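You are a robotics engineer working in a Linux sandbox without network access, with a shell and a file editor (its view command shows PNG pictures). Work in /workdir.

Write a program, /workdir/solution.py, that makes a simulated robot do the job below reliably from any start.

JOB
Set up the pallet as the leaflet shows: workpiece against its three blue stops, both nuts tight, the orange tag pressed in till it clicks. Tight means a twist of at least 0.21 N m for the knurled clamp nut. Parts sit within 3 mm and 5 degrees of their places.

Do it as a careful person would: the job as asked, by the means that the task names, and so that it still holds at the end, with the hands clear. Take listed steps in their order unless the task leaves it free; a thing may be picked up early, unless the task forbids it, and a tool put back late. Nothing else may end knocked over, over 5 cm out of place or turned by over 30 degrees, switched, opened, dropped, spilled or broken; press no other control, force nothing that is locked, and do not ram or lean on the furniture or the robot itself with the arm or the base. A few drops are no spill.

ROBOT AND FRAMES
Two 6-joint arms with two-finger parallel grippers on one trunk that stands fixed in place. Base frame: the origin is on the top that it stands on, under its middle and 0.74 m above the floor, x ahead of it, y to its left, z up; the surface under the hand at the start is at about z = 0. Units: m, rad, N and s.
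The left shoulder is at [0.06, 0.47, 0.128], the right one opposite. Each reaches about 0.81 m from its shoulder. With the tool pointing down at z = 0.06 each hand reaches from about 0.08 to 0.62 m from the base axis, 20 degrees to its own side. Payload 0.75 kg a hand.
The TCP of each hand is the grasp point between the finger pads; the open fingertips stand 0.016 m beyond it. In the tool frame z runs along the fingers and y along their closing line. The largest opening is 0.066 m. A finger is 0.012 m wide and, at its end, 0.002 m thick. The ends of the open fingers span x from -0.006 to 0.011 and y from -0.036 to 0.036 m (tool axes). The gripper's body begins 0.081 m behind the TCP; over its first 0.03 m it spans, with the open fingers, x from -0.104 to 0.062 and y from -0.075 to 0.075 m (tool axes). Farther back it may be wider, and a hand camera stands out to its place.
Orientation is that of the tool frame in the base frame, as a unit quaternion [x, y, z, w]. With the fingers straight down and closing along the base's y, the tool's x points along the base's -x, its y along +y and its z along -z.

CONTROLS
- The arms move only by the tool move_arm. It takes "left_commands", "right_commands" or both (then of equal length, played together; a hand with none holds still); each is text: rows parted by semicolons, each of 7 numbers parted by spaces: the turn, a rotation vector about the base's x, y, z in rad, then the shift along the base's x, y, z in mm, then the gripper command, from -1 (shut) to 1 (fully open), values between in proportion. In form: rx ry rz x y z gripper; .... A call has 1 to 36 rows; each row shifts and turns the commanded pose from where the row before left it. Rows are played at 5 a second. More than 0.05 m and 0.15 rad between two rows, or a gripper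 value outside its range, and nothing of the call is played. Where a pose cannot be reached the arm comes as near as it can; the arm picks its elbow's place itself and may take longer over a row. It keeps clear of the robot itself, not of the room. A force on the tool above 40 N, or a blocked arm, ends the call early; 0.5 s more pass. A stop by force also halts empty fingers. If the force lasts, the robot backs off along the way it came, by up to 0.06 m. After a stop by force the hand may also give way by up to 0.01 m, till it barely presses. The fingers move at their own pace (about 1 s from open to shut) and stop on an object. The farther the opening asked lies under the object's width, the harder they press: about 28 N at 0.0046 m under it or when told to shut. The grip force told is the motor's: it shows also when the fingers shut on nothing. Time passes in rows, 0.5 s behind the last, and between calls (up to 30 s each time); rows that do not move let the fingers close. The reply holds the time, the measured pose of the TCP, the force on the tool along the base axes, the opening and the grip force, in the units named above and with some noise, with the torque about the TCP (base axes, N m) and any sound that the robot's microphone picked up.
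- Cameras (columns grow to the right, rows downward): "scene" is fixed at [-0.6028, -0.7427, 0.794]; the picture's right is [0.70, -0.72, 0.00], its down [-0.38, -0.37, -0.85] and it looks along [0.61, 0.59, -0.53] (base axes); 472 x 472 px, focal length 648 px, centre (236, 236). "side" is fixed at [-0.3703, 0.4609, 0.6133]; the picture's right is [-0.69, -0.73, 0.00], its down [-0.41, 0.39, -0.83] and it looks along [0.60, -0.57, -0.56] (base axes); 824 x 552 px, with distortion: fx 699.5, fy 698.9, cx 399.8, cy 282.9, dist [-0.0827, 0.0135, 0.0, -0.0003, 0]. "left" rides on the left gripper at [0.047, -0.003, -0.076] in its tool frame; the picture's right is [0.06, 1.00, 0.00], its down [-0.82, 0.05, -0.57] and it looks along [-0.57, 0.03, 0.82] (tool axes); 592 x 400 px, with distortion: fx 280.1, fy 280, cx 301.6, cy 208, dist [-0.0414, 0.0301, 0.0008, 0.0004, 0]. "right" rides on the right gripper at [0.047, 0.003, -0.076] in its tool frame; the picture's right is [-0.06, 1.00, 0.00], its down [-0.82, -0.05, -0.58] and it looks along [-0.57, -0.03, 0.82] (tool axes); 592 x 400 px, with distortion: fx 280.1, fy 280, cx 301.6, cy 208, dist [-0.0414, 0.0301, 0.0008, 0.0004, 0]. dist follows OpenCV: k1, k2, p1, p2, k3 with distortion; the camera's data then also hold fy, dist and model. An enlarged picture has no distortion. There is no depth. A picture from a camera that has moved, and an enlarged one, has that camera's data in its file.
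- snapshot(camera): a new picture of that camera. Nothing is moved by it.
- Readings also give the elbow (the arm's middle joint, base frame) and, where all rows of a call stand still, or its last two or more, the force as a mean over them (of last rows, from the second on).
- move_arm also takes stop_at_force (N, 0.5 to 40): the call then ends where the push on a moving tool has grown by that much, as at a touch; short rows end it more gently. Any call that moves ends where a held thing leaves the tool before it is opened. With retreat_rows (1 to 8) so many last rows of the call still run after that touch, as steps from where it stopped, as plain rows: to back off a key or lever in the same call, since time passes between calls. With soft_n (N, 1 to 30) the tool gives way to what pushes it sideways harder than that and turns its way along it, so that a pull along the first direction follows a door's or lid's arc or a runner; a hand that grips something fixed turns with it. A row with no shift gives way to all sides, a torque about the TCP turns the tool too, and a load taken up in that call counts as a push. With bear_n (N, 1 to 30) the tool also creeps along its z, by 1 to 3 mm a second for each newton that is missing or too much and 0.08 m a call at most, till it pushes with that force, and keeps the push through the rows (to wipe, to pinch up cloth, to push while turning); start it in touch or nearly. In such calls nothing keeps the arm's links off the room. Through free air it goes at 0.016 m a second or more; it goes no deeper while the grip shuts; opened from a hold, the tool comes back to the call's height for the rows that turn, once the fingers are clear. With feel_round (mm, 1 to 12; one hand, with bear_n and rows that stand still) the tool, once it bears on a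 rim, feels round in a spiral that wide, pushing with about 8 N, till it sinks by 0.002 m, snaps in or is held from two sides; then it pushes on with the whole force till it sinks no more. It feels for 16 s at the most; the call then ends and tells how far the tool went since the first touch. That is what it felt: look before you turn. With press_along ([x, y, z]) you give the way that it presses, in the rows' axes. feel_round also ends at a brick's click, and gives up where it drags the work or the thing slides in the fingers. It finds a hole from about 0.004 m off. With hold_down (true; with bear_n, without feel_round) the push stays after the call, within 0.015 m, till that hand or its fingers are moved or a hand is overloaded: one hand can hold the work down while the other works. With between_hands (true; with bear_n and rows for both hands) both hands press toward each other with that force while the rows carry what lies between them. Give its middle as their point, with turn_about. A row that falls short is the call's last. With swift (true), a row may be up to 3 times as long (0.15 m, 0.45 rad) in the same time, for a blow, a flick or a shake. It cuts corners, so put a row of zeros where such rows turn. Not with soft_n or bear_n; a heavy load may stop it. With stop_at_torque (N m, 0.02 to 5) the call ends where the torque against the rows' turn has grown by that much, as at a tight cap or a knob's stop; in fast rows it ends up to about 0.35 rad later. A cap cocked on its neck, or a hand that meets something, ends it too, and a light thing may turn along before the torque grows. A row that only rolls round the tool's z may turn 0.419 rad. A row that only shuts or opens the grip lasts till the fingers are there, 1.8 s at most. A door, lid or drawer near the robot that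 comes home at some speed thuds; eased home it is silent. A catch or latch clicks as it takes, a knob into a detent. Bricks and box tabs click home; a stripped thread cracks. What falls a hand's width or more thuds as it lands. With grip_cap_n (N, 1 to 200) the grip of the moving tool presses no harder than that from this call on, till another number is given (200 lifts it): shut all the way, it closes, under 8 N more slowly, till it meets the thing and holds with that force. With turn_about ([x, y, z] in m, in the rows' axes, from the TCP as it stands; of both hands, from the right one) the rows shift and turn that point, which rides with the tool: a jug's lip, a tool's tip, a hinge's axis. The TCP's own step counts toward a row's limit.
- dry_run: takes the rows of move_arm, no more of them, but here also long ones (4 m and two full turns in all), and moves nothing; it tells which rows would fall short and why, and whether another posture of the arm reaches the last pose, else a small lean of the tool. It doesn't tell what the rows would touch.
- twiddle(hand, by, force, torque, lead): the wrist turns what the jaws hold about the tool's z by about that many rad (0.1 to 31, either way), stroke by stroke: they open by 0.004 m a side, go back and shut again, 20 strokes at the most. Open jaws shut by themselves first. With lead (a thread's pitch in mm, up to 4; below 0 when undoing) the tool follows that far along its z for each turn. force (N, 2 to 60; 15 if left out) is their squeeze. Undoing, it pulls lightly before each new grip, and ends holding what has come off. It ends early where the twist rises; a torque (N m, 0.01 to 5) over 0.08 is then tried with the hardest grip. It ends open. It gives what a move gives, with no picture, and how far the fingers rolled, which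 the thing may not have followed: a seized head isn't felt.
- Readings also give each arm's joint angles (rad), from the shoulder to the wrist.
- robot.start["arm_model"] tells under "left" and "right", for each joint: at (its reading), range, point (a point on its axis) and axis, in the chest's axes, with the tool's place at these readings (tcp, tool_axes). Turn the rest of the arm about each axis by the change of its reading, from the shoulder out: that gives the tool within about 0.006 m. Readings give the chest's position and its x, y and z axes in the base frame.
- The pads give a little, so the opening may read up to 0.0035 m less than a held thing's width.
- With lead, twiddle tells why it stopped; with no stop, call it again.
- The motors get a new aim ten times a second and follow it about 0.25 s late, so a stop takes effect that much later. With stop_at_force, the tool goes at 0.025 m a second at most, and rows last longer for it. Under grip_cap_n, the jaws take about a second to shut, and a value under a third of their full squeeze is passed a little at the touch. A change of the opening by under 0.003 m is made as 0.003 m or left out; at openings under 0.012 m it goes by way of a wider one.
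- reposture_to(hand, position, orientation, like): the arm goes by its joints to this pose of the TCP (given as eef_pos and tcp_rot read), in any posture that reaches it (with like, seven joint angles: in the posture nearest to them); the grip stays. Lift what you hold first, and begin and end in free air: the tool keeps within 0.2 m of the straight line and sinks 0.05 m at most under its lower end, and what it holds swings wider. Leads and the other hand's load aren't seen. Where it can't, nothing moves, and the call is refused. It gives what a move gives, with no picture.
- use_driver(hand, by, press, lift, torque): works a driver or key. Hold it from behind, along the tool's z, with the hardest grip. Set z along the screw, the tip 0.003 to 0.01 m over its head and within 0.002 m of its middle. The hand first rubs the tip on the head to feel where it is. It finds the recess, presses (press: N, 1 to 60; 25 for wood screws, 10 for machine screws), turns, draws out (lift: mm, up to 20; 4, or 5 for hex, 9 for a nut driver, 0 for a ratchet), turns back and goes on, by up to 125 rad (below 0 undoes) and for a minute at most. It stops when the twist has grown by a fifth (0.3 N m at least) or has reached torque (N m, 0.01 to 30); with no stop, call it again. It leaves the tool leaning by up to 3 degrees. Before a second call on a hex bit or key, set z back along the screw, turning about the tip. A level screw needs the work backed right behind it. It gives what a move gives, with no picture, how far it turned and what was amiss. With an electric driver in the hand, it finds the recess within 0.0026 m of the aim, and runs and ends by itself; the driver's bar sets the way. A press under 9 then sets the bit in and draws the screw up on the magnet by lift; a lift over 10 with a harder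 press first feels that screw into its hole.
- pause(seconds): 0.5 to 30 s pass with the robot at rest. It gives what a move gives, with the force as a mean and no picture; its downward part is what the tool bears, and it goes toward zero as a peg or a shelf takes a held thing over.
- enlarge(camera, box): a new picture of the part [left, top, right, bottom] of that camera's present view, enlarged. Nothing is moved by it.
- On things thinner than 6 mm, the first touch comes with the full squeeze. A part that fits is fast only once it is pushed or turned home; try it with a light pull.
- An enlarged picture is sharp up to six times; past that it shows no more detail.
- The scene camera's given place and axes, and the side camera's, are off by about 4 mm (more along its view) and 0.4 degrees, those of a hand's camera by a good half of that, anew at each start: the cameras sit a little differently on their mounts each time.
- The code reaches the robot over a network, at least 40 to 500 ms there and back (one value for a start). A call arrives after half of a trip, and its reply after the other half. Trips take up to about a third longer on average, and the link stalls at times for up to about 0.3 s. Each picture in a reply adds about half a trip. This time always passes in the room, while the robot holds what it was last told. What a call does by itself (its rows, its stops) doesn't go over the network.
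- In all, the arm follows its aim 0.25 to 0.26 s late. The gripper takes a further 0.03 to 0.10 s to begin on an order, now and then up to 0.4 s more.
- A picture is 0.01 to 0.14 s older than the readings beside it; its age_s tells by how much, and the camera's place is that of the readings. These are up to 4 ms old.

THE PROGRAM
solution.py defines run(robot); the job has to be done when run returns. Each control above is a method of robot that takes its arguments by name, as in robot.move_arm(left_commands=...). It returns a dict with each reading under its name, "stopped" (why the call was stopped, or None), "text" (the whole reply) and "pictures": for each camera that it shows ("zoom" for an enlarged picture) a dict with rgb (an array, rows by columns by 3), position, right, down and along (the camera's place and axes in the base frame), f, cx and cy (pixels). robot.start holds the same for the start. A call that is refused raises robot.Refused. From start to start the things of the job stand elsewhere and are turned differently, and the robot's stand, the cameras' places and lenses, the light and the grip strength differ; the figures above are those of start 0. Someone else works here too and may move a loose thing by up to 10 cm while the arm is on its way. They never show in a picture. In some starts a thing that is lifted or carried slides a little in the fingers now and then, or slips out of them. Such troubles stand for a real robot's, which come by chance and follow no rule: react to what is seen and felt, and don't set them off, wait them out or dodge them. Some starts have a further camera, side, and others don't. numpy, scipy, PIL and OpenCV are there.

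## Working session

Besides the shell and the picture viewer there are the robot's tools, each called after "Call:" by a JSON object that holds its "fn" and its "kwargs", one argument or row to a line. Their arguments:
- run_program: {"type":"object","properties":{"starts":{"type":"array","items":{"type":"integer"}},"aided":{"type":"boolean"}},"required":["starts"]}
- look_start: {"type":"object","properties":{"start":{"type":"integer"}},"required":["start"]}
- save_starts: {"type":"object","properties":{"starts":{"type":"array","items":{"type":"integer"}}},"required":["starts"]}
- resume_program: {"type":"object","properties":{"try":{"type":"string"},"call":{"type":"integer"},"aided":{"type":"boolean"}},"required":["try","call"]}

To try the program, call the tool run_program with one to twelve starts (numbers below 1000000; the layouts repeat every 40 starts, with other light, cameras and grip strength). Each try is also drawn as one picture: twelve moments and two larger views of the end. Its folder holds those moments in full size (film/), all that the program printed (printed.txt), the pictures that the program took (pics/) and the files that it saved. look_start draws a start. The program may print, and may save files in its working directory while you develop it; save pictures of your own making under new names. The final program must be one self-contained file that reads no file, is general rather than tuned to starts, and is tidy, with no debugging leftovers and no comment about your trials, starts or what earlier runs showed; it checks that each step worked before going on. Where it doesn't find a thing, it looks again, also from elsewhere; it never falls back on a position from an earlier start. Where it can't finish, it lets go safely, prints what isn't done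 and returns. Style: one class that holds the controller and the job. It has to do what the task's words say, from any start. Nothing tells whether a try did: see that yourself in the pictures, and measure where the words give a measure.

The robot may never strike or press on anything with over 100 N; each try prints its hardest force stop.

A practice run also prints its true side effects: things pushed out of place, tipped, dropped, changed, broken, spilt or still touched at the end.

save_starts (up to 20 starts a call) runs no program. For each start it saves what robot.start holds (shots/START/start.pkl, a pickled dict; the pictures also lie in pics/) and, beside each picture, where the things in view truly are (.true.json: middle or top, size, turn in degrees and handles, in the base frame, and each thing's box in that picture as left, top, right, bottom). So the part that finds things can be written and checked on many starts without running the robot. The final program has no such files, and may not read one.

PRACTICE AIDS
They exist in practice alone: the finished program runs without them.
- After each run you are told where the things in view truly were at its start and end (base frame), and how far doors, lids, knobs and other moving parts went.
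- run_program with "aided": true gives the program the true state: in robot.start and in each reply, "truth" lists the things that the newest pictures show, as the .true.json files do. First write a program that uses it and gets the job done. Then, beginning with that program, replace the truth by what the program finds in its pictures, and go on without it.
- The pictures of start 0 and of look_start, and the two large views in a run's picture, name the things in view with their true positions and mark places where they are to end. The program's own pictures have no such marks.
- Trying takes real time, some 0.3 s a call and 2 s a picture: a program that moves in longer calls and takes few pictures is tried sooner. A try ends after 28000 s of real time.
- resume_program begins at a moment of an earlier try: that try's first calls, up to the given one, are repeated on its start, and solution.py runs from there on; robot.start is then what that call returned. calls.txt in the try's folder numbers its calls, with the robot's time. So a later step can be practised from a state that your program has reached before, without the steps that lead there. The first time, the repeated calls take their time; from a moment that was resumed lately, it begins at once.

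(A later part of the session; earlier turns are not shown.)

```bash
cd /workdir && cat src/m4_sight.py src/m5_room.py
```

```text
# ---------------------------------------------------------------- seeing

TABLE_TINT = np.array([76.0, 100.0, 90.0])
HUES = {TABLE: (178, 230, 0.11), GREEN: (195, 250, 0.46), BLUE: (100, 165, 0.25),
        RED: (338, 380, 0.22), CREAM: (260, 320, 0.065), ORANGE: (302, 338, 0.36),
        BROWN: (255, 302, 0.27)}  # from and to in degrees, and the least saturation


def evidence_table():
    """How much a pixel of each colour (columns) speaks for a surface of each colour (rows)."""
    table = np.full((12, 12), -0.5)
    table[:, [TABLE, CREAM]] = -1
    np.fill_diagonal(table, 1)
    table[:, HIDDEN] = table[OTHER] = 0
    table[[BLACK, METAL, DIM, DIM], [DIM, DIM, BLACK, METAL]] = 0.5, 0.4, 1, -0.3
    table[[METAL, ORANGE, GREEN], [CREAM, RED, BLACK]] = -0.7, 0, -0.2
    return table


EVIDENCE = evidence_table()


def table_colour(rgb):
    """The colour that the bench has in this picture, or None if little of it shows."""
    red, green, blue = np.moveaxis(cv2.blur(rgb, (5, 5))[::3, ::3].astype(float), -1, 0)
    bench = (green > 1.1 * red) & (green < 1.6 * red) & (green > 45) & (green > 0.92 * blue)
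    return np.median(np.c_[red[bench], green[bench], blue[bench]], axis=0) \
        if bench.mean() > 0.02 else None


def colour_labels(rgb):
    level = np.log(np.maximum(rgb, 0) + 12)
    warm, cool, light = level[..., 0] - level[..., 1], level[..., 2] - level[..., 1], level.max(2)
    hue, saturation = (np.degrees(np.arctan2(cool, warm)) - 30) % 360 + 30, np.hypot(warm, cool)
    labels = np.where(light < 4.45, DIM, METAL).astype(np.uint8)
    for colour, (start, end, least) in HUES.items():
        labels[(hue >= start) & (hue < end) & (saturation > least)] = colour
    labels[(light < 4.05) & (saturation < 0.2) & ((labels != TABLE) | (light < 3.8))] = BLACK
    return labels


def camera_of(picture):
    axes = Rotation.from_matrix(np.array([picture[k] for k in ("right", "down", "along")]).T)
    return pose(axes.as_matrix(), np.array(picture["position"]) * 1000)


def view_of(picture, cast):
    """The picture without distortion and colour cast, with its camera and colour labels."""
    rgb, centre = picture["rgb"].astype(np.float32), np.array([picture["cx"], picture["cy"]]) - 0.5
    if any(picture.get("dist", ())):
        lens, plain = (np.array([[picture["f"], 0, centre[0]], [0, fy, centre[1]], [0, 0, 1]])
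                       for fy in (picture["fy"], picture["f"]))
        maps = cv2.initUndistortRectifyMap(lens, np.array(picture["dist"], float), None, plain,
                                           rgb.shape[1::-1], cv2.CV_32FC1)
        rgb = cv2.remap(rgb, *maps, cv2.INTER_CUBIC, borderMode=cv2.BORDER_REPLICATE)
    rgb = cv2.GaussianBlur(rgb / np.float32(cast), (0, 0), 0.7)
    bench = table_colour(rgb)
    rgb *= 1.0 if bench is None else np.clip(TABLE_TINT[1] / bench[1], 0.8, 1.4)
    return Record(pose=camera_of(picture), rgb=rgb, labels=colour_labels(rgb), focal=picture["f"],
                  centre=centre)


def project(view, points):
    """Pixels and depths of points."""
    local = (points - view.pose[:3, 3]) @ view.pose[:3, :3]
    depth = np.maximum(local[..., 2], 1.0)
    return local[..., :2] / depth[..., None] * view.focal + view.centre, depth


def framed(view, pixels, border=0):
    height, width = view.labels.shape
    return ((pixels[..., 0] >= border) & (pixels[..., 0] < width - 1 - border)
            & (pixels[..., 1] >= border) & (pixels[..., 1] < height - 1 - border))


def labels_at(view, labels, points):
    pixels, _ = project(view, points)
    inside = framed(view, pixels)
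    index = (pixels * inside[..., None] + 0.5).astype(int)
    return np.where(inside, labels[index[..., 1], index[..., 0]], HIDDEN)


def covered(view, frame, pieces, margin):
    """The pixels that the pieces cover, and those within a margin, given as an angle."""
    mask = np.zeros(view.labels.shape, np.uint8)
    for item in pieces:
        pixels, depth = project(view, carry(frame, item.rough))
        if depth.max() > 1:
            hull = cv2.convexHull(np.clip(pixels, -2e4, 2e4).round().astype(np.int32))
            cv2.fillConvexPoly(mask, hull, 1)
            cv2.polylines(mask, [hull], True, 1, round(2 * margin * view.focal))
    return mask > 0


def hidden(eye, points, things):
    result, rays = np.zeros(len(points), bool), unit(points - eye)
    for thing in things:
        toward = carry(thing.pose, thing.model.centre) - eye
        if np.any(toward @ toward - (rays @ toward) ** 2 < thing.model.radius ** 2):
            back = inverse(thing.pose)
            result |= shadowed(thing.model.pieces, carry(back, eye), carry(back, points))
    return result


def match(model, frames, views, labels):
    """For each pose, how many square mm of colour agree with the pictures, less those that
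    don't, and how many are in sight at all."""
    points, spots = carry(frames, model.spots.points), model.spots
    score, seen = np.zeros((2, len(frames)))
    for view, picture in zip(views, labels):
        toward = np.einsum("kij,ki->kj", frames[:, :3, :3], view.pose[:3, 3] - frames[:, :3, 3])
        areas = spots.shown[np.argmax(toward @ SIGHT_LINES.T, axis=1)]
        areas = areas * np.where(spots.colours == model.colour, 1.0, 0.4)
        found = labels_at(view, picture, points)
        score += np.sum(areas * EVIDENCE[spots.colours, found], axis=1)
        seen += np.sum(areas * (found != HIDDEN), axis=1)
    return score, seen


def agreement(thing, views, labels):
    """From -1 to 1, how well the thing's colours agree with the pictures."""
    (score,), (seen,) = match(thing.model, thing.pose[None], views, labels)
    return score / (seen + 40)


def seek(model, guesses, spread, views, labels, rounds=7, crowd=160):
    """The pose near one of the guesses whose colours match best, by ever finer random tries."""
    dice = np.random.default_rng(0)
    best = np.reshape(guesses, (-1, 4, 4))
    for level in range(rounds):
        parents = best[np.arange(max(crowd, 12 * len(best))) % len(best)]
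        tries = np.concatenate([best, nudged(parents, dice.normal(size=(len(parents), 6))
                                             * spread * 0.68 ** level)])
        score = match(model, tries, views, labels)[0]
        best = tries[np.argsort(-score)[:12]]
    return best[0]


def outline(view, thing, others):
    """The points of the thing's outline that the camera can see."""
    edges, eye = thing.model.edges, view.pose[:3, 3]
    toward = carry(inverse(thing.pose), eye) - edges.points
    index = np.nonzero((np.sum(edges.first * toward, axis=1) > 0)
                       != (np.sum(edges.second * toward, axis=1) > 0))[0]
    points = carry(thing.pose, edges.points[index])
    keep = framed(view, project(view, points)[0], 4)
    keep &= labels_at(view, view.labels, points) != HIDDEN
    keep[keep] = ~hidden(eye, points[keep], others)
    index, points, axes = index[keep], points[keep], thing.pose[:3, :3]
    tangents, rays = edges.tangents[index] @ axes.T, unit(points - eye)
    across = np.cross(tangents, rays)
    across *= np.sign(np.sum(across * (edges.outward[index] @ axes.T), axis=1))[:, None]
    pixels, depth = project(view, points)
    flat = across @ view.pose[:3, :2]
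    return Record(points=points, pixels=pixels, normals=unit(flat), colours=edges.colours[index],
                  slopes=across * (view.focal / depth / (norm(flat, axis=1) + 1e-9))[:, None],
                  weights=edges.weights[index] * norm(across, axis=1) * view.focal / depth)


def edge_offsets(view, line, reach):
    """How far out along its normal each outline point finds an edge, and how sure that is."""
    steps = np.arange(-2 * reach - 5, 2 * reach + 6) / 2
    where = (line.pixels[:, None] + line.normals[:, None] * steps[:, None]).astype(np.float32)
    profile = cv2.remap(view.rgb, where, None, cv2.INTER_LINEAR, borderMode=cv2.BORDER_REPLICATE)
    labels = cv2.remap(view.labels, where, None, cv2.INTER_NEAREST, borderValue=HIDDEN)
    alike = np.maximum(EVIDENCE[line.colours[:, None], labels], 0)
    contrast = norm(profile[:, 3:] - profile[:, :-3], axis=2)
    contrast = (contrast[:, 2:-2][:, 1:] + contrast[:, 2:-2][:, :-1]) / 2
    before, peak, after = contrast[:, :-2], contrast[:, 1:-1], contrast[:, 2:]
    merit = (np.sqrt(peak) * (peak >= np.maximum(before, after)) * (0.4 + alike[:, 1:-9])
             * (1.6 - alike[:, 9:-1]) * np.exp(-(steps[5:-5] / reach) ** 2))
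    best = np.arange(len(merit)), merit.argmax(axis=1)
    before, peak, after = before[best], peak[best], after[best]
    fine = np.clip((after - before) / (4 * peak - 2 * before - 2 * after + 1e-6), -0.5, 0.5)
    return steps[5:-5][best[1]] + fine / 2, np.clip((peak - 5) / 20, 0, 1) * (merit[best] > 0)


def stiffness(spread, frame=np.eye(4)):
    """The information matrix for a pose known to the given spreads about and along its axes."""
    axes = np.kron(np.eye(2), frame[:3, :3])
    return axes @ np.diag(1 / np.asarray(spread, float) ** 2) @ axes.T


def fit(views, things, loose, others=(), reaches=(6, 4, 2, 2)):
    """Moves the loose cameras and things, each given with the pose expected and how firmly,
    till the outlines of the things lie on edges. Each thing is told its support: the share of
    its outline that found an edge. Returns the information matrix of the result."""
    slots = {id(item): slice(6 * k, 6 * k + 6) for k, (item, _, _) in enumerate(loose)}
    screens = list(things) + list(others)
    for reach in reaches:
        rows, offsets, weights, owners = [], [], [], []
        for view in views:
            for number, thing in enumerate(things):
                line = outline(view, thing, screens)
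                if len(line.points):
                    offset, sure = edge_offsets(view, line, reach)
                    row = np.zeros((len(offset), 6 * len(loose)))
                    for item, sign in ((thing, 1), (view, -1)):
                        if id(item) in slots:
                            lever = line.points - item.pose[:3, 3]
                            row[:, slots[id(item)]] = sign * np.c_[np.cross(lever, line.slopes),
                                                                   line.slopes]
                    rows.append(row)
                    offsets.append(offset)
                    weights.append(np.c_[line.weights, sure])
                    owners.append(np.full(len(offset), number))
        firm, pull = np.zeros((6 * len(loose),) * 2), np.zeros(6 * len(loose))
        for item, expected, matrix in loose:
            firm[slots[id(item)], slots[id(item)]] = matrix
            pull[slots[id(item)]] = matrix @ step_between(item.pose, expected)
        for thing in things:
            thing.support = thing.shown = 0.0
        if not rows:
            return firm
        rows, offsets, weights, owners = map(np.concatenate, (rows, offsets, weights, owners))
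        step = np.zeros(len(pull))
        for scale in (reach / 2, reach / 3, reach / 4):
            trust = weights.prod(axis=1) / (1 + ((offsets - rows @ step) / scale) ** 2) ** 2
            information = firm + (rows.T * trust) @ rows
            step = np.linalg.solve(information, pull + rows.T @ (trust * offsets))
        for item, _, _ in loose:
            item.pose = nudged(item.pose, step[slots[id(item)]])
    good = weights[:, 0] * (weights[:, 1] > 0.2) * (abs(offsets - rows @ step) < reach / 2)
    for number, thing in enumerate(things):
        thing.shown = weights[owners == number, 0].sum()
        thing.support = good[owners == number].sum() / (thing.shown + 1e-6)
    return information


def pallet_in(view, model):
    """The pallet, found anywhere in the view by the pattern of its brass plugs, or None."""
    _, _, boxes, pixels = cv2.connectedComponentsWithStats(np.uint8(view.labels == BROWN))
    rays = np.c_[(pixels - view.centre) / view.focal, np.ones(len(pixels))] @ view.pose[:3, :3].T
    depth = (PALLET_TOP - view.pose[2, 3]) / np.minimum(rays[:, 2], -0.01)
    size = boxes[:, 2:4].max(axis=1) * depth / view.focal
    keep = (size > 5) & (size < 16) & (boxes[:, 4] > 0.5 * boxes[:, 2] * boxes[:, 3])
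    pixels, spots = pixels[keep], (view.pose[:3, 3] + rays * depth[:, None])[keep] @ [1, 1j, 0]
    plugs = model.plugs @ [1, 1j, 0]
    if len(spots) < 6:
        return None
    i, j, a, b = grid(*[np.arange(n) for n in (len(spots), len(spots), len(plugs), len(plugs))]).T
    span = abs(plugs[b] - plugs[a])
    scale = (spots[j] - spots[i]) / (plugs[b] - plugs[a] + 1e-6)
    fair = np.nonzero((i < j) & (abs(abs(scale) - 1) < 0.15) & (span > 55) & (span < 130))[0][:6000]
    laid = spots[i[fair], None] + scale[fair, None] * (plugs - plugs[a[fair], None])
    misses = abs(laid[:, None] - spots[:, None])
    lens = np.array([[view.focal, 0, view.centre[0]], [0, view.focal, view.centre[1]], [0, 0, 1]])
    for miss in misses[np.argsort(np.minimum(misses.min(axis=2), 10).sum(axis=1))[:40:8]]:
        near = miss.min(axis=1) < 7
        chosen = model.plugs[miss.argmin(axis=1)[near]]
        if len(np.unique(chosen, axis=0)) >= 6:
            solved, rotation, position = cv2.solvePnP(chosen, pixels[near], lens, None,
                                                      flags=cv2.SOLVEPNP_IPPE)
            if not solved or not np.isfinite(rotation).all():
                continue
            found = Record(model=model, pose=view.pose @ shift(position[:, 0]) @ turn(rotation[:, 0]))
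            if found.pose[2, 2] > np.cos(15 * DEG) and abs(found.pose[2, 3] - PALLET_TOP) < 40:
                fit([view], [found], [(found, found.pose, stiffness([0.05] * 3 + [20] * 3))])
                if found.support > 0.72 and found.shown > 600:
                    return found
    return None


# ---------------------------------------------------------------- keeping clear

FULL_GAP = 66
SIDE_WALL, BACK_WALL = 530.0, 540.0
LINK_RADII = np.array([35, 30, 68] + [40] * 7)
JOINT_LIMITS = np.array([[0.0, -1.0, 0.68, -2.4, 0.35, -2.9], [2.9, 1.15, 2.75, 2.4, 2.1, 2.9]])


@lru_cache(maxsize=None)
def hand_shape(gap):
    """The gripper in its tool frame; the first four pieces are the fingers."""
    fingers = []
    for side in (-1, 1):
        blade = [(x, side * (gap / 2 + y), FINGERTIP[2] - s) for s in (0, 60)
                 for x in (-1.6 - 0.43 * s, 8.7 + 0.17 * s) for y in (0.093 * s, 1.7 + 0.44 * s)]
        fingers += [piece(OTHER, blade),
                    box(OTHER, (-32, 27), side * (gap / 2 + np.array([5, 28])), (-75, -42))]
    return shape("hand", fingers + [
        box(OTHER, (-35, 35), (-76, 76), (-102, -75)), box(OTHER, (35, 62), (-16, 16), (-100, -70)),
        box(OTHER, (-108, -35), (-22, 22), (-140, -86)),
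        box(OTHER, (-38, 38), (-38, 38), (-200, -102))], spacing=0)


def robot_body():
    """The trunk with its leaning mast, and the feet of both arms."""
    mast = np.vstack([at_height(circle(26, centre, 8), z)
                      for centre, z in (((0, 0), 80), ((-170, 0), 600))])
    feet = [turned(OTHER, [(95, 0), (95, 45), (60, 160)], (60, y)) for y in (-470, 470)]
    return [Record(pose=np.eye(4), model=shape("robot", pieces, spacing=0)) for pieces in (
        [turned(OTHER, [(52, 0), (52, 45), (40, 95)]), piece(OTHER, mast)], feet[:1], feet[1:])]


def leaflet_shape(width=440):
    """The easel, from the middle of its foot, and the strip of bare bench before it."""
    easel = piece(METAL, [(x, y, z) for x, z in ((0, 0), (125, 255), (190, 0))
                          for y in (-width / 2, width / 2)])
    strips = [mark(TABLE, rounded(24, 60, 1, (-14, y)), 0) for y in range(-180, 181, 30)]
    return shape("leaflet", [easel], strips, 10.0, colour=METAL)


def distance_to(pieces, points):
    """A lower bound on how far the points are from the pieces; below zero inside."""
    return np.min([(points @ item.planes[:, :3].T + item.planes[:, 3]).max(axis=-1)
                   for item in pieces], axis=0)


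def clearance(model, frames, things, enough=20.0):
    """For each pose of the shape, its least distance from the things, up to what is enough."""
    frames = np.reshape(frames, (-1, 4, 4))
    least, backs = np.full(len(frames), enough), inverse(frames)
    for thing in things:
        index = np.nonzero((least > 0) & (distance_to(model.pieces, carry(backs, carry(
            thing.pose, thing.model.centre))) < thing.model.radius + least))[0]
        if not len(index):
            continue
        inward = backs[index] @ thing.pose
        outward = inverse(inward)
        for solid, other, there, back in ((model, thing.model, outward, inward),
                                          (thing.model, model, inward, outward)):
            for item in solid.pieces:
                centres = carry(there, item.centre)
                near = distance_to(other.pieces, centres) < item.radius + least[index]
                near &= least[index] > 0
                if near.any():
                    middle = centres[near].mean(axis=0)
                    reach = item.radius + enough + norm(centres[near] - middle, axis=1).max()
                    close = other.points[norm(other.points - middle, axis=1) < reach]
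                    if len(close):
                        gaps = distance_to([item], carry(back[near], close)).min(axis=1)
                        least[index[near]] = np.minimum(least[index[near]], gaps)
    return least


def room_between(tools, width, grasp, grasp_width):
    """How near two hands come when one goes to each of the tool poses to take a part over from
    the other, which then lets go and backs off."""
    room = np.full(len(tools), 10.0)
    for opened, back, grasp_opened, grasp_back in ((7, 0, 0, 0), (0, 0, 7, 0), (7, 12, 0, 0),
                                                   (0, 0, 7, 12), (7, 30, 0, 0), (0, 0, 7, 30)):
        giver = Record(model=hand_shape(round(grasp_width + grasp_opened)),
                       pose=backed(grasp, grasp_back))
        room[room > 0] = np.minimum(room[room > 0], clearance(
            hand_shape(round(width + opened)), backed(tools[room > 0], back), [giver], 10.0))
    return room


def lowest(model, frames):
    corners = np.vstack([item.rough for item in model.pieces])
    return carry(frames, corners)[..., 2].min(axis=-1)


def link_points(links, joints):
    """Points along the middle of the upper arm and the forearm."""
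    upper, fore, _, _ = link_poses(links, joints)
    return np.concatenate([carry(upper, np.array([(0, 0, 150), (20, 0, 300), (60, 0, 300)])),
                           carry(fore, np.outer(np.arange(60, 301, 40), Z))], axis=-2)


def leeway(links, joints, tall):
    """How far the arm is from its limits, the walls and the tall things, roughly in radians."""
    points = link_points(links, joints)
    gaps = [SIDE_WALL - LINK_RADII - points[..., 1], BACK_WALL - LINK_RADII - points[..., 0],
            points[..., 2] - 110]
    gaps += [distance_to(thing.model.pieces, carry(inverse(thing.pose), points)) - 50
             for thing in tall]
    return np.minimum(np.minimum(joints - JOINT_LIMITS[0], JOINT_LIMITS[1] - joints).min(axis=-1),
                      np.min(gaps, axis=(0, -1)) / 150)
```

```bash
cd /workdir && cat src/m6_find.py src/m8_job.py
```

```text
# ---------------------------------------------------------------- finding things

BENCH = np.array([[-120, -450], [450, 450]])
DEBUG = []


def heart(thing):
    return carry(thing.pose, thing.model.heart)


def colour_cloud(colour, views, labels, heights, things=()):
    """Points in free space that some view shows in this colour."""
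    dice, points = np.random.default_rng(0), []
    for view, picture in zip(views, labels):
        pixels = np.argwhere(picture == colour)[:, ::-1]
        pixels = pixels[dice.permutation(len(pixels))[:2500]]
        rays = np.c_[(pixels - view.centre) / view.focal, np.ones(len(pixels))] @ view.pose[:3, :3].T
        depth = (dice.uniform(*heights, len(rays)) - view.pose[2, 3]) / np.minimum(rays[:, 2], -1e-3)
        points.append((view.pose[:3, 3] + rays * depth[:, None])[depth < 450])
    points = np.vstack(points)
    points = points[np.all((points[:, :2] > BENCH[0]) & (points[:, :2] < BENCH[1]), axis=1)]
    for thing in things:
        points = points[distance_to(thing.model.pieces, carry(inverse(thing.pose), points)) > 3]
    return points


def votes_for(colour, points, views, labels):
    return sum(EVIDENCE[colour, labels_at(view, picture, points)]
               for view, picture in zip(views, labels))


def views_on(point, views, things, count=7):
    """The numbers of the views that show the point largest."""
    sizes = [view.focal / norm(point - view.pose[:3, 3])
             * (labels_at(view, view.labels, point) != HIDDEN) for view in views]
    return [k for k in np.argsort(sizes)[::-1]
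            if sizes[k] > 0.55 and not hidden(views[k].pose[:3, 3], point[None], things)[0]][:count]


def find_board(model, views, guesses, reach):
    """A tray or the easel, level and near one of the guesses."""
    board = Record(model=model, pose=seek(model, guesses, np.array([0, 0, 0.2, reach, reach, 0]),
                                          views, [view.labels for view in views], 10, 100))
    fit(views, [board], [(board, board.pose, stiffness([1e-4, 1e-4, 0.02, 3, 3, 0.01]))])
    return board


def find_leaflet(views):
    leaflet = find_board(leaflet_shape(), views, shift(grid([320, 360], [-40, 0, 40], [0])), 20)
    return leaflet if agreement(leaflet, views, [view.labels for view in views]) > 0 else None


def find_tray(model, side, views):
    labels = [view.labels for view in views]
    points = colour_cloud(CREAM, views, labels, [model.height] * 2)
    points = points[(points[:, 1] * side > 60) & (points[:, 0] < 350)]
    points = points[votes_for(CREAM, points, views, labels) >= 2]
    if len(points) < 100:
        return None
    middle = np.percentile(points, [10, 90], axis=0).mean(axis=0)
    return find_board(model, views, shift(middle) @ about(Z, np.arange(0, 180, 20) * DEG), 15)


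def unexplained(view, things):
    """The view's labels, with the bare metal and paper of the things shown as mere background
    and all else of them as hidden."""
    labels = view.labels.copy()
    for thing in things:
        pieces = thing.model.pieces
        if thing.model.name in ("pallet", "leaflet"):
            labels[covered(view, thing.pose, pieces[:1], 0.006) & (view.labels == METAL)] = TABLE
            pieces = pieces[1:] + [face for face in thing.model.marks if face.colour != TABLE]
        if not thing.model.name.endswith("tray"):
            labels[covered(view, thing.pose, pieces, 0.006)] = HIDDEN
    return labels


def examine(model, guesses, spread, views, labels, others):
    """The part that fits the views best near the guesses: upright, upside down or aslant."""
    spread = np.array(spread)
    first, found = seek(model, guesses, spread, views, labels), []
    upright = swung(first @ shift(model.heart), Z) @ shift(-model.heart)
    cases = [(upright, 0, 0.1), (upright @ model.reverse, 0, 0.1 if model.flat else 0.0)]
    if abs(first[2, 2]) < np.cos(10 * DEG):
        cases += [(first, 1, 0.0), (first @ model.reverse, 1, 0.0)]
    for guess, aslant, bonus in cases:
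        free = np.array([aslant, aslant, 1, 1, 1, 1])
        part = Record(model=model, pose=seek(model, guess, spread * free / 3, views, labels, 4, 100))
        fit(views, [part], [(part, part.pose, stiffness(free * np.repeat([0.1, 2], 3) + 1e-3))],
            others, (5, 3, 2))
        part.score = match(model, part.pose[None], views, labels)[0][0]
        part.agreement = agreement(part, views, labels)
        part.merit = part.support + part.agreement + bonus
        found.append(part)
    return max(found, key=lambda part: part.merit)


def find_parts(models, views, known):
    """Loose parts of the given shapes, each of which is listed as often as it is missing."""
    labels, parts = [unexplained(view, known) for view in views], []
    for colour in (BROWN, BLUE, RED, GREEN, ORANGE, BLACK, METAL):
        missing = [model for model in models if model.colour == colour]
        points = colour_cloud(colour, views, labels, (2, 50), known) if missing else []
        for _ in range(len(missing) + 6):
            if not missing or not len(points):
                break
            votes = votes_for(colour, points, views, labels)
            near = norm(points - points[votes.argmax()], axis=1) < 14
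            if votes.max() < 1.5:
                break
            place, points = points[near & (votes > 0.7 * votes.max())].mean(axis=0), points[~near]
            index, found = views_on(place, views, known), []
            for model in {model.name: model for model in missing if len(index) > 1}.values():
                part = examine(model, shift(place) @ model.rests, [0.2] * 3 + [model.radius / 5] * 3,
                               [views[k] for k in index], [labels[k] for k in index], known + parts)
                DEBUG.append(part)
                part.ok = False
                if part.agreement > 0 and part.support > 0.4 and part.merit > 0.8 and min(
                        lowest(model, part.pose), clearance(model, part.pose, [
                            thing for thing in known + parts if thing.model.name != "pin tray"])) > -5:
                    found.append(part)
            if found:
                parts.append(max(found, key=lambda part: part.score * part.support))
                parts[-1].ok = True
                del missing[[model.name for model in missing].index(parts[-1].model.name)]
                for view, picture in zip(views, labels):
                    picture[covered(view, parts[-1].pose, parts[-1].model.pieces, 0.006)] = HIDDEN
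    return parts


def rested(part, boards):
    """The part's pose, set to the height at which it rests: on the bench, on a board, with its
    shank in a hole of it or on one of its pegs."""
    if part.model.name == "washer" and part.pose[2, 2] < 0:
        part.pose = part.pose @ part.model.reverse
    levels, low = [0.0], lowest(part.model, part.pose)
    for board in boards:
        under = carry(inverse(board.pose), heart(part)) * [1, 1, 0] - 5 * Z
        if distance_to(board.model.pieces[:1], under) < 0:
            levels += [board.model.height + offset for offset in (0, -12, 8)]
    miss = min((level - low for level in levels), key=abs)
    return raised(part.pose, miss * (abs(miss) < 3.5))


# ---------------------------------------------------------------- the controller and the job

LENS_PLACE = np.array([47.0, 2.9, -75.7])
PARKED = np.array([0.4, 0.03, 1.25, 0, 1.85, 0])
ZONES = {"left": ((10, 320), (50, 300)), "right": ((10, 320), (-360, -140))}
MIDDLE = ((80, 250), (-130, 50))
MEETING_ROOM = (120, -140, 120), (300, 140, 260)
HANDOVER_COST, DETOUR_COST = 3.0, 14.0
THREAD_PITCH, NUT_TORQUE = 1.5, 0.3
TRIES_PER_STEP = 10


class PalletJob:
    """Drives both arms and sets up the pallet."""

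    def __init__(self, robot):
        self.robot, self.dice = robot, np.random.default_rng(0)
        self.arms = [Record(name=name, plain=linkage(mirror), links=linkage(mirror), held=None,
                            grip=FULL_GAP, way=np.zeros(6), bias=np.zeros(3), sightings=[],
                            tints=[], home=forward(linkage(mirror), PARKED))
                     for name, mirror in (("left", -1), ("right", 1))]
        self.read(robot.start)
        for arm in self.arms:
            picture = robot.start["pictures"][arm.name]
            arm.lens = pose((inverse(arm.reading) @ camera_of(picture))[:3, :3],
                            LENS_PLACE * [1, arm.plain.mirror, 1])
            arm.focal, arm.centre = picture["f"], np.array([picture["cx"], picture["cy"]])
            arm.command = tool_pose(arm.reading[:3, 3] + 8 * Z, 0)
        self.body, self.models = robot_body(), part_shapes()
        self.leaflet = Record(model=leaflet_shape(600), pose=along(X, 310))
        self.pallet, self.pallet_model, self.trays = None, pallet_shape(), []
        self.parts, self.last_seen = [], {}
        self.steps = [Record(**vars(step), part=None, done=False, tries=0) for step in STEPS]

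    # ------------------------------------------------------------ what is where

    def read(self, reply):
        self.reply = reply
        for arm in self.arms:
            turned_as = forward(arm.plain, np.delete(reply[arm.name + "_joint angles"], 2))
            self.note(arm, pose(turned_as[:3, :3],
                                np.array(reply[arm.name + "_eef_pos"]) * 1000 + arm.bias))
            arm.gap = reply[arm.name + "_finger_gap"] * 1000

    @staticmethod
    def note(arm, reading):
        arm.reading, arm.joints = reading, joints_for(arm.plain, reading)
        arm.tool = forward(arm.links, arm.joints)
        if arm.held:
            arm.held.pose = arm.tool @ arm.hold

    def other(self, arm):
        return self.arms[arm is self.arms[0]]

    def tall_things(self):
        return self.body + [self.leaflet]

    def boards(self):
        return self.trays + [self.pallet] * bool(self.pallet)

    def things(self, *but):
        return [thing for thing in self.tall_things() + self.boards() + self.parts
                if all(thing is not left_out for left_out in but)]

    def surroundings(self, arm, *but):
        other = self.other(arm)
        return self.things(*but) + [Record(model=hand_shape(round(other.gap)), pose=other.tool)]

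    def loose_parts(self):
        return [part for part in self.parts if all(part is not step.part for step in self.steps)]

    def lose(self, part):
        """Notes that the part is no longer where it was thought to be."""
        self.parts = [known for known in self.parts if known is not part]
        self.last_seen[part.model.name] = heart(part)
        for arm in self.arms:
            arm.held = None if arm.held is part else arm.held
        for step in self.steps:
            if step.part is part:
                step.part, step.done = None, False

    def free_room(self, arm, tools, gap, things, enough):
        """For each tool pose, how far the hand stays from the things; below 0 if out of reach."""
        hand = hand_shape(round(gap))
        room = np.minimum(lowest(hand, tools), enough)
        room[self.ease(arm, tools) < 0] = -1
        fair = room > 0
        room[fair] = np.minimum(room[fair], clearance(hand, tools[fair], things, enough))
        return room

    def ease(self, arm, tools):
        return leeway(arm.links, joints_for(arm.links, tools), self.tall_things())

    # ------------------------------------------------------------ moving

    def send(self, arm, commands, **options):
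        """Plays one row for each commanded pose."""
        for first in range(0, len(commands), 36):
            rows = []
            for command in commands[first:first + 36]:
                step = step_between(arm.command, command)
                step /= max(1, norm(step[:3]) / 0.149, norm(step[3:]) / 49)
                arm.command = nudged(arm.command, step)
                rows.append(" ".join(f"{value:.6f}" for value in (*step, arm.grip / 33 - 1)))
            self.read(self.robot.move_arm(**{arm.name + "_commands": ";".join(rows)}, **options))
            if self.reply["stopped"]:
                arm.command = aim_for(arm.plain, arm.joints)
                raise Mishap(f"the {arm.name} arm stopped: {self.reply['stopped']}")

    def play(self, arm, path, pace=1.0, trust=1.0, **options):
        """Takes the arm along a path of joint angles, allowing for its sag and friction. In free
        air, where it ends tells how far off its command is."""
        steps = step_between(forward(arm.plain, path[:-1]), forward(arm.plain, path[1:]))
        marks = np.r_[0, np.cumsum(np.maximum(norm(steps[:, :3], axis=1) / 0.13,
                                              norm(steps[:, 3:], axis=1) / 42))] / pace
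        shares = [1.0] if marks[-1] < 0.25 else [0.5] + [1] * int(marks[-1]) + [0.5, 0.15]
        commands, turned_at = [], arm.joints
        for mark_now in np.cumsum(shares) / np.sum(shares) * marks[-1]:
            joints = np.array([np.interp(mark_now, marks, column) for column in path.T])
            moved = abs(joints - turned_at) > 0.0012
            arm.way = np.where(moved, np.sign(joints - turned_at), arm.way)
            turned_at = np.where(moved, joints, turned_at)
            commands.append(aim_for(arm.plain, joints, arm.way))
        self.send(arm, commands + commands[-1:] * (2 if pace < 1 else 1), **options)
        error = step_between(arm.command, aim_for(arm.plain, arm.joints, arm.way))
        if trust and (norm(error[:3]) > 0.25 or norm(error[3:]) > 35):
            raise Mishap(f"the {arm.name} arm fell short")
        arm.command = nudged(arm.command, error * trust)

    def glide(self, arm, goal, pace=0.5, trust=0.8, **options):
        """A short straight move."""
        self.play(arm, joints_for(arm.links, straight(arm.tool, goal, 6)), pace, trust, **options)

    def settle(self, arm, goal, slack=0.6):
        """Shifts the tool to the goal's position, without turning it."""
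        for attempt in range(6):
            miss = goal[:3, 3] - arm.tool[:3, 3]
            if norm(miss * [1, 1, 0.4]) < slack + attempt / 20:
                break
            self.glide(arm, shift(miss) @ arm.tool, trust=0.6)

    def bear(self, arm, touch, force):
        """Goes on to where it expects a touch, and pushes straight down there with the force."""
        joints = joints_for(arm.links, touch)
        self.play(arm, np.array([arm.joints, joints, joints + lead_for(arm.links, joints, -force * Z)]),
                  pace=0.12, trust=0)

    def set_grip(self, arm, gap):
        arm.grip = gap
        self.send(arm, [arm.command])

    def route(self, arm, goal):
        """A path of joint angles to the goal that keeps clear of all things, or None."""
        hand, things = hand_shape(round(max(arm.gap, arm.grip))), self.surroundings(arm, arm.held)
        for attempt, height in enumerate([0, 110, 150, 200] + [0, 110, 150] * 12):
            first, last = (raised(end, max(height - end[2, 3], 0)) for end in (arm.tool, goal))
            start, end = joints_for(arm.links, np.array([first, last]))
            detour = self.dice.normal((0, 0, -0.25, 0, 0.1, 0), 0.15) * (attempt > 3)
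            shares = np.linspace(0, 1, 30)[:, None]
            path = np.vstack([joints_for(arm.links, straight(arm.tool, first, 5)),
                              start + (end - start) * shares + detour * np.sin(np.pi * shares),
                              joints_for(arm.links, straight(last, goal, 5))])
            ease, tools = leeway(arm.links, path, self.tall_things()), forward(arm.links, path)
            if ease.min() > min(ease[0], ease[-1], 0) - 0.01:
                floor = 0 if self.parts else 90
                room = np.minimum(clearance(hand, tools, things), lowest(hand, tools) - floor)
                if arm.held:
                    room = np.minimum(room, clearance(arm.held.model, tools @ arm.hold, things))
                ends = [norm(tools[:, :3, 3] - tools[k, :3, 3], axis=1) / 5 + room[k] for k in (0, -1)]
                if np.all(room > np.minimum(np.minimum(*ends), 18 - attempt / 5) - 3):
                    return path
        return None

    def travel(self, arm, goal):
        path = self.route(arm, goal)
        if path is None:
            raise Mishap(f"no clear way for the {arm.name} arm")
        self.play(arm, path)

    def park(self, arm):
        if norm(step_between(arm.tool, arm.home) * np.repeat([100, 1], 3)) > 30:
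            self.travel(arm, arm.home)

    # ------------------------------------------------------------ looking

    def look(self, arm, points=None):
        """A view from the hand's camera, enlarged round the points if any are given."""
        if points is None:
            picture = self.robot.snapshot(camera=arm.name)["pictures"][arm.name]
            bench = table_colour(picture["rgb"])
            arm.tints += [] if bench is None else [bench / bench[1]]
        else:
            pixels, depth = project(self.outlook(arm, arm.tool), points)
            size = np.array([592, 400])
            half = size / 2 * np.clip(max(*np.ptp(pixels, axis=0) / size * 1.3, 45 / depth.mean()),
                                      0.2, 1)
            middle = np.clip((pixels.min(axis=0) + pixels.max(axis=0)) / 2, half, size - half)
            picture = self.robot.enlarge(camera=arm.name, box=[
                int(edge) for edge in np.r_[middle - half, middle + half]])["pictures"]["zoom"]
        view = view_of(picture, np.median(arm.tints or [TABLE_TINT / 100], 0) / TABLE_TINT * 100)
        reading = view.pose @ inverse(arm.lens)
        arm.bias = arm.bias + (reading - arm.reading)[:3, 3] / 3
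        self.note(arm, reading)
        view.arm, view.joints, view.pose = arm, arm.joints, self.outlook(arm, arm.tool).pose
        view.labels[covered(view, arm.tool, hand_shape(round(arm.gap)).pieces[:4], 0.012)] = HIDDEN
        return view

    @staticmethod
    def outlook(arm, tool):
        """What the hand's camera would have before it with the tool at this pose."""
        return Record(pose=tool @ arm.links.mount @ arm.lens, focal=arm.focal, centre=arm.centre)

    def viewpoints(self, arm, targets, count, distance):
        """Tool poses from which the targets are seen well and from many sides, in a short round."""
        yaw, slant, far = self.dice.uniform((-np.pi, 15 * DEG, 0.85), (np.pi, 45 * DEG, 1.2),
                                            (700, 3)).T
        sight = np.c_[np.sin(slant) * np.cos(yaw), np.sin(slant) * np.sin(yaw), -np.cos(slant)]
        eyes = targets[self.dice.integers(len(targets), size=700)] - sight * far[:, None] * distance
        tools = tool_pose(eyes, yaw, 18 * DEG - slant) @ shift(-arm.lens[:3, 3])
        tools = tools[lowest(hand_shape(FULL_GAP), tools) > (80 if self.parts else 115)]
        tools = tools[self.ease(arm, tools) > 0.1]
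        tools = tools[self.free_room(arm, tools, FULL_GAP, self.things(), 35.0) > 30]
        cameras = self.outlook(arm, tools).pose
        local = carry(inverse(cameras), targets)
        across, down = np.moveaxis(local[..., :2] / np.maximum(local[..., 2:], 1), -1, 0)
        worth = ((abs(across) < 0.95) & (down > -0.66) & (down < np.where(abs(across) < 0.2, 0.2, -0.26))
                 ) * np.minimum(1, distance * 1.1 / norm(local, axis=-1)) ** 2
        rays, wanted, chosen = unit(targets - cameras[:, None, :3, 3]), worth.copy(), []
        for _ in range(min(count, len(tools))):
            best = np.argmax(wanted.sum(axis=1))
            alike = np.exp(-(angle_between(rays, rays[best]) / 0.6) ** 2)
            wanted *= 1 - worth[best] * (0.4 + 0.6 * alike)
            wanted[best] = 0
            chosen.append(tools[best])
        return sorted(chosen, key=lambda tool: -np.copysign(1, arm.joints[5])
                      * joints_for(arm.links, tool)[5])

    def tour(self, arm, targets, count, distance=240):
        """Views of the targets from many sides."""
        self.park(self.other(arm))
        views, arm.grip = [], FULL_GAP
        for tool in self.viewpoints(arm, targets, count, distance):
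            path = self.route(arm, tool)
            if path is not None:
                self.play(arm, path)
                views.append(self.look(arm))
        return views

    def refit(self, arm, part, spread, view=None):
        """Corrects the part's pose by a close look, and tells whether it fits the picture."""
        view = view or self.look(arm, carry(part.pose, part.model.points))
        expected, scale = part.pose, view.focal / project(view, heart(part))[1]
        for firmness, reaches in ((spread + stiffness([1e-3] * 3 + [99] * 3), (3.5, 2.5, 1.5, 1)),
                                  (spread, (0.9, 0.7, 0.5, 0.5))):
            fit([view], [part], [(part, expected, firmness)], self.surroundings(arm, part),
                [max(2, round(reach * scale)) for reach in reaches])
        part.agreement = agreement(part, [view], [view.labels])
        LOG('refit', part.model.name, round(part.support, 2), round(part.agreement, 2), round(part.shown / scale),
            step_between(expected, part.pose) * [57, 57, 57, 1, 1, 1])
        return part.support > 0.45 and part.agreement > -0.3

    def pallet_as_seen(self, arm):
        """The pallet's pose as this arm's camera has it from here."""
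        view, seen = self.look(arm), Record(model=self.pallet.model, pose=self.pallet.pose)
        fit([view], [seen], [(seen, seen.pose, stiffness([0.01] * 3 + [3] * 3))],
            self.things(self.pallet), (8, 4, 2, 2))
        LOG('pallet', round(seen.support, 2), round(seen.shown), step_between(self.pallet.pose, seen.pose) * [57, 57, 57, 1, 1, 1])
        if seen.support < 0.35:
            raise Mishap("the pallet is not where it was")
        return seen.pose

    # ------------------------------------------------------------ finding

    def sight_pallet(self, view):
        """Notes where the camera truly was, if the view shows the pallet."""
        found = pallet_in(view, self.pallet_model)
        if found:
            self.pallet = self.pallet or Record(model=found.model,
                                                pose=levelled(found.pose, PALLET_TOP))
            true = Record(**{**vars(view), "pose": self.pallet.pose @ inverse(found.pose) @ view.pose})
            firmness = fit([true], [self.pallet], [(true, true.pose, stiffness([0.05] * 3 + [20] * 3))],
                           reaches=(2,))
            doubt = 3 * np.linalg.inv(firmness) + np.diag(np.repeat([0.0005, 0.3], 3) ** 2)
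            view.arm.sightings.append((view.joints, true.pose,
                                       np.linalg.cholesky(np.linalg.inv(doubt)).T))

    def survey(self):
        """Finds the pallet, learns from it how the arms are off, and finds all else."""
        views, self.pallet = [], None
        for arm in self.arms:
            arm.sightings = []
            views += self.tour(arm, patch(MIDDLE), 5) + self.tour(arm, patch(ZONES[arm.name]), 7)
        for view in views:
            self.sight_pallet(view)
        if min(len(arm.sightings) for arm in self.arms) < 3:
            raise Mishap("the pallet was not seen well enough")
        self.pallet.pose = calibrate(self.arms) @ self.pallet.pose
        for arm in self.arms:
            self.note(arm, arm.reading)
        for view in views:
            view.pose = self.outlook(view.arm, forward(view.arm.links, view.joints)).pose
        self.leaflet = find_leaflet(views) or self.leaflet
        trays = [find_tray(model, side, views) for model, side in zip(tray_shapes(), (1, -1))]
        self.trays = [tray for tray in trays if tray]
        self.add_parts(views)
        self.views = views

    def add_parts(self, views):
        names = [step.name for step in self.steps]
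        for part in self.parts:
            names.remove(part.model.name)
        for part in find_parts([self.models[name] for name in names], views, self.things()):
            part.pose, part.sure = rested(part, self.boards()), part.pose[2, 2] > 0.99
            self.parts.append(part)
            LOG('found', part.model.name, heart(part), part.pose[:3, 2], round(part.support, 2), round(part.agreement, 2))

    def search(self, centre, reach, doubted=None):
        """Looks over a square of the bench and brings the list of loose parts up to date."""
        targets = patch(np.clip([centre[:2] - reach, centre[:2] + reach], *BENCH).T)
        views, count = [], 4 + reach // 40
        for arm in sorted(self.arms, key=lambda arm: arm.plain.mirror * centre[1]):
            near = targets[targets[:, 1] * arm.plain.mirror < 60]
            if len(near) > 8 and (len(views) < 3 or reach > 150):
                views += self.tour(arm, near, count, 190 if reach < 50 else 240)
        for part in self.loose_parts():
            showing = [views[k] for k in views_on(heart(part), views, self.things(part))]
            if part is doubted or len(showing) > 1 and agreement(
                    part, showing, [view.labels for view in showing]) < -0.2:
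                self.lose(part)
        self.add_parts(views)

    def find(self, name):
        """The loose parts of this name. If none is known, it looks for them, ever more widely."""
        for reach in (0, 120, 220, 450):
            if reach:
                self.search(self.last_seen.get(name, BENCH.mean(axis=0)), reach)
            parts = [part for part in self.loose_parts() if part.model.name == name]
            if parts:
                return parts
        raise Mishap(f"no {name} is to be seen")
```

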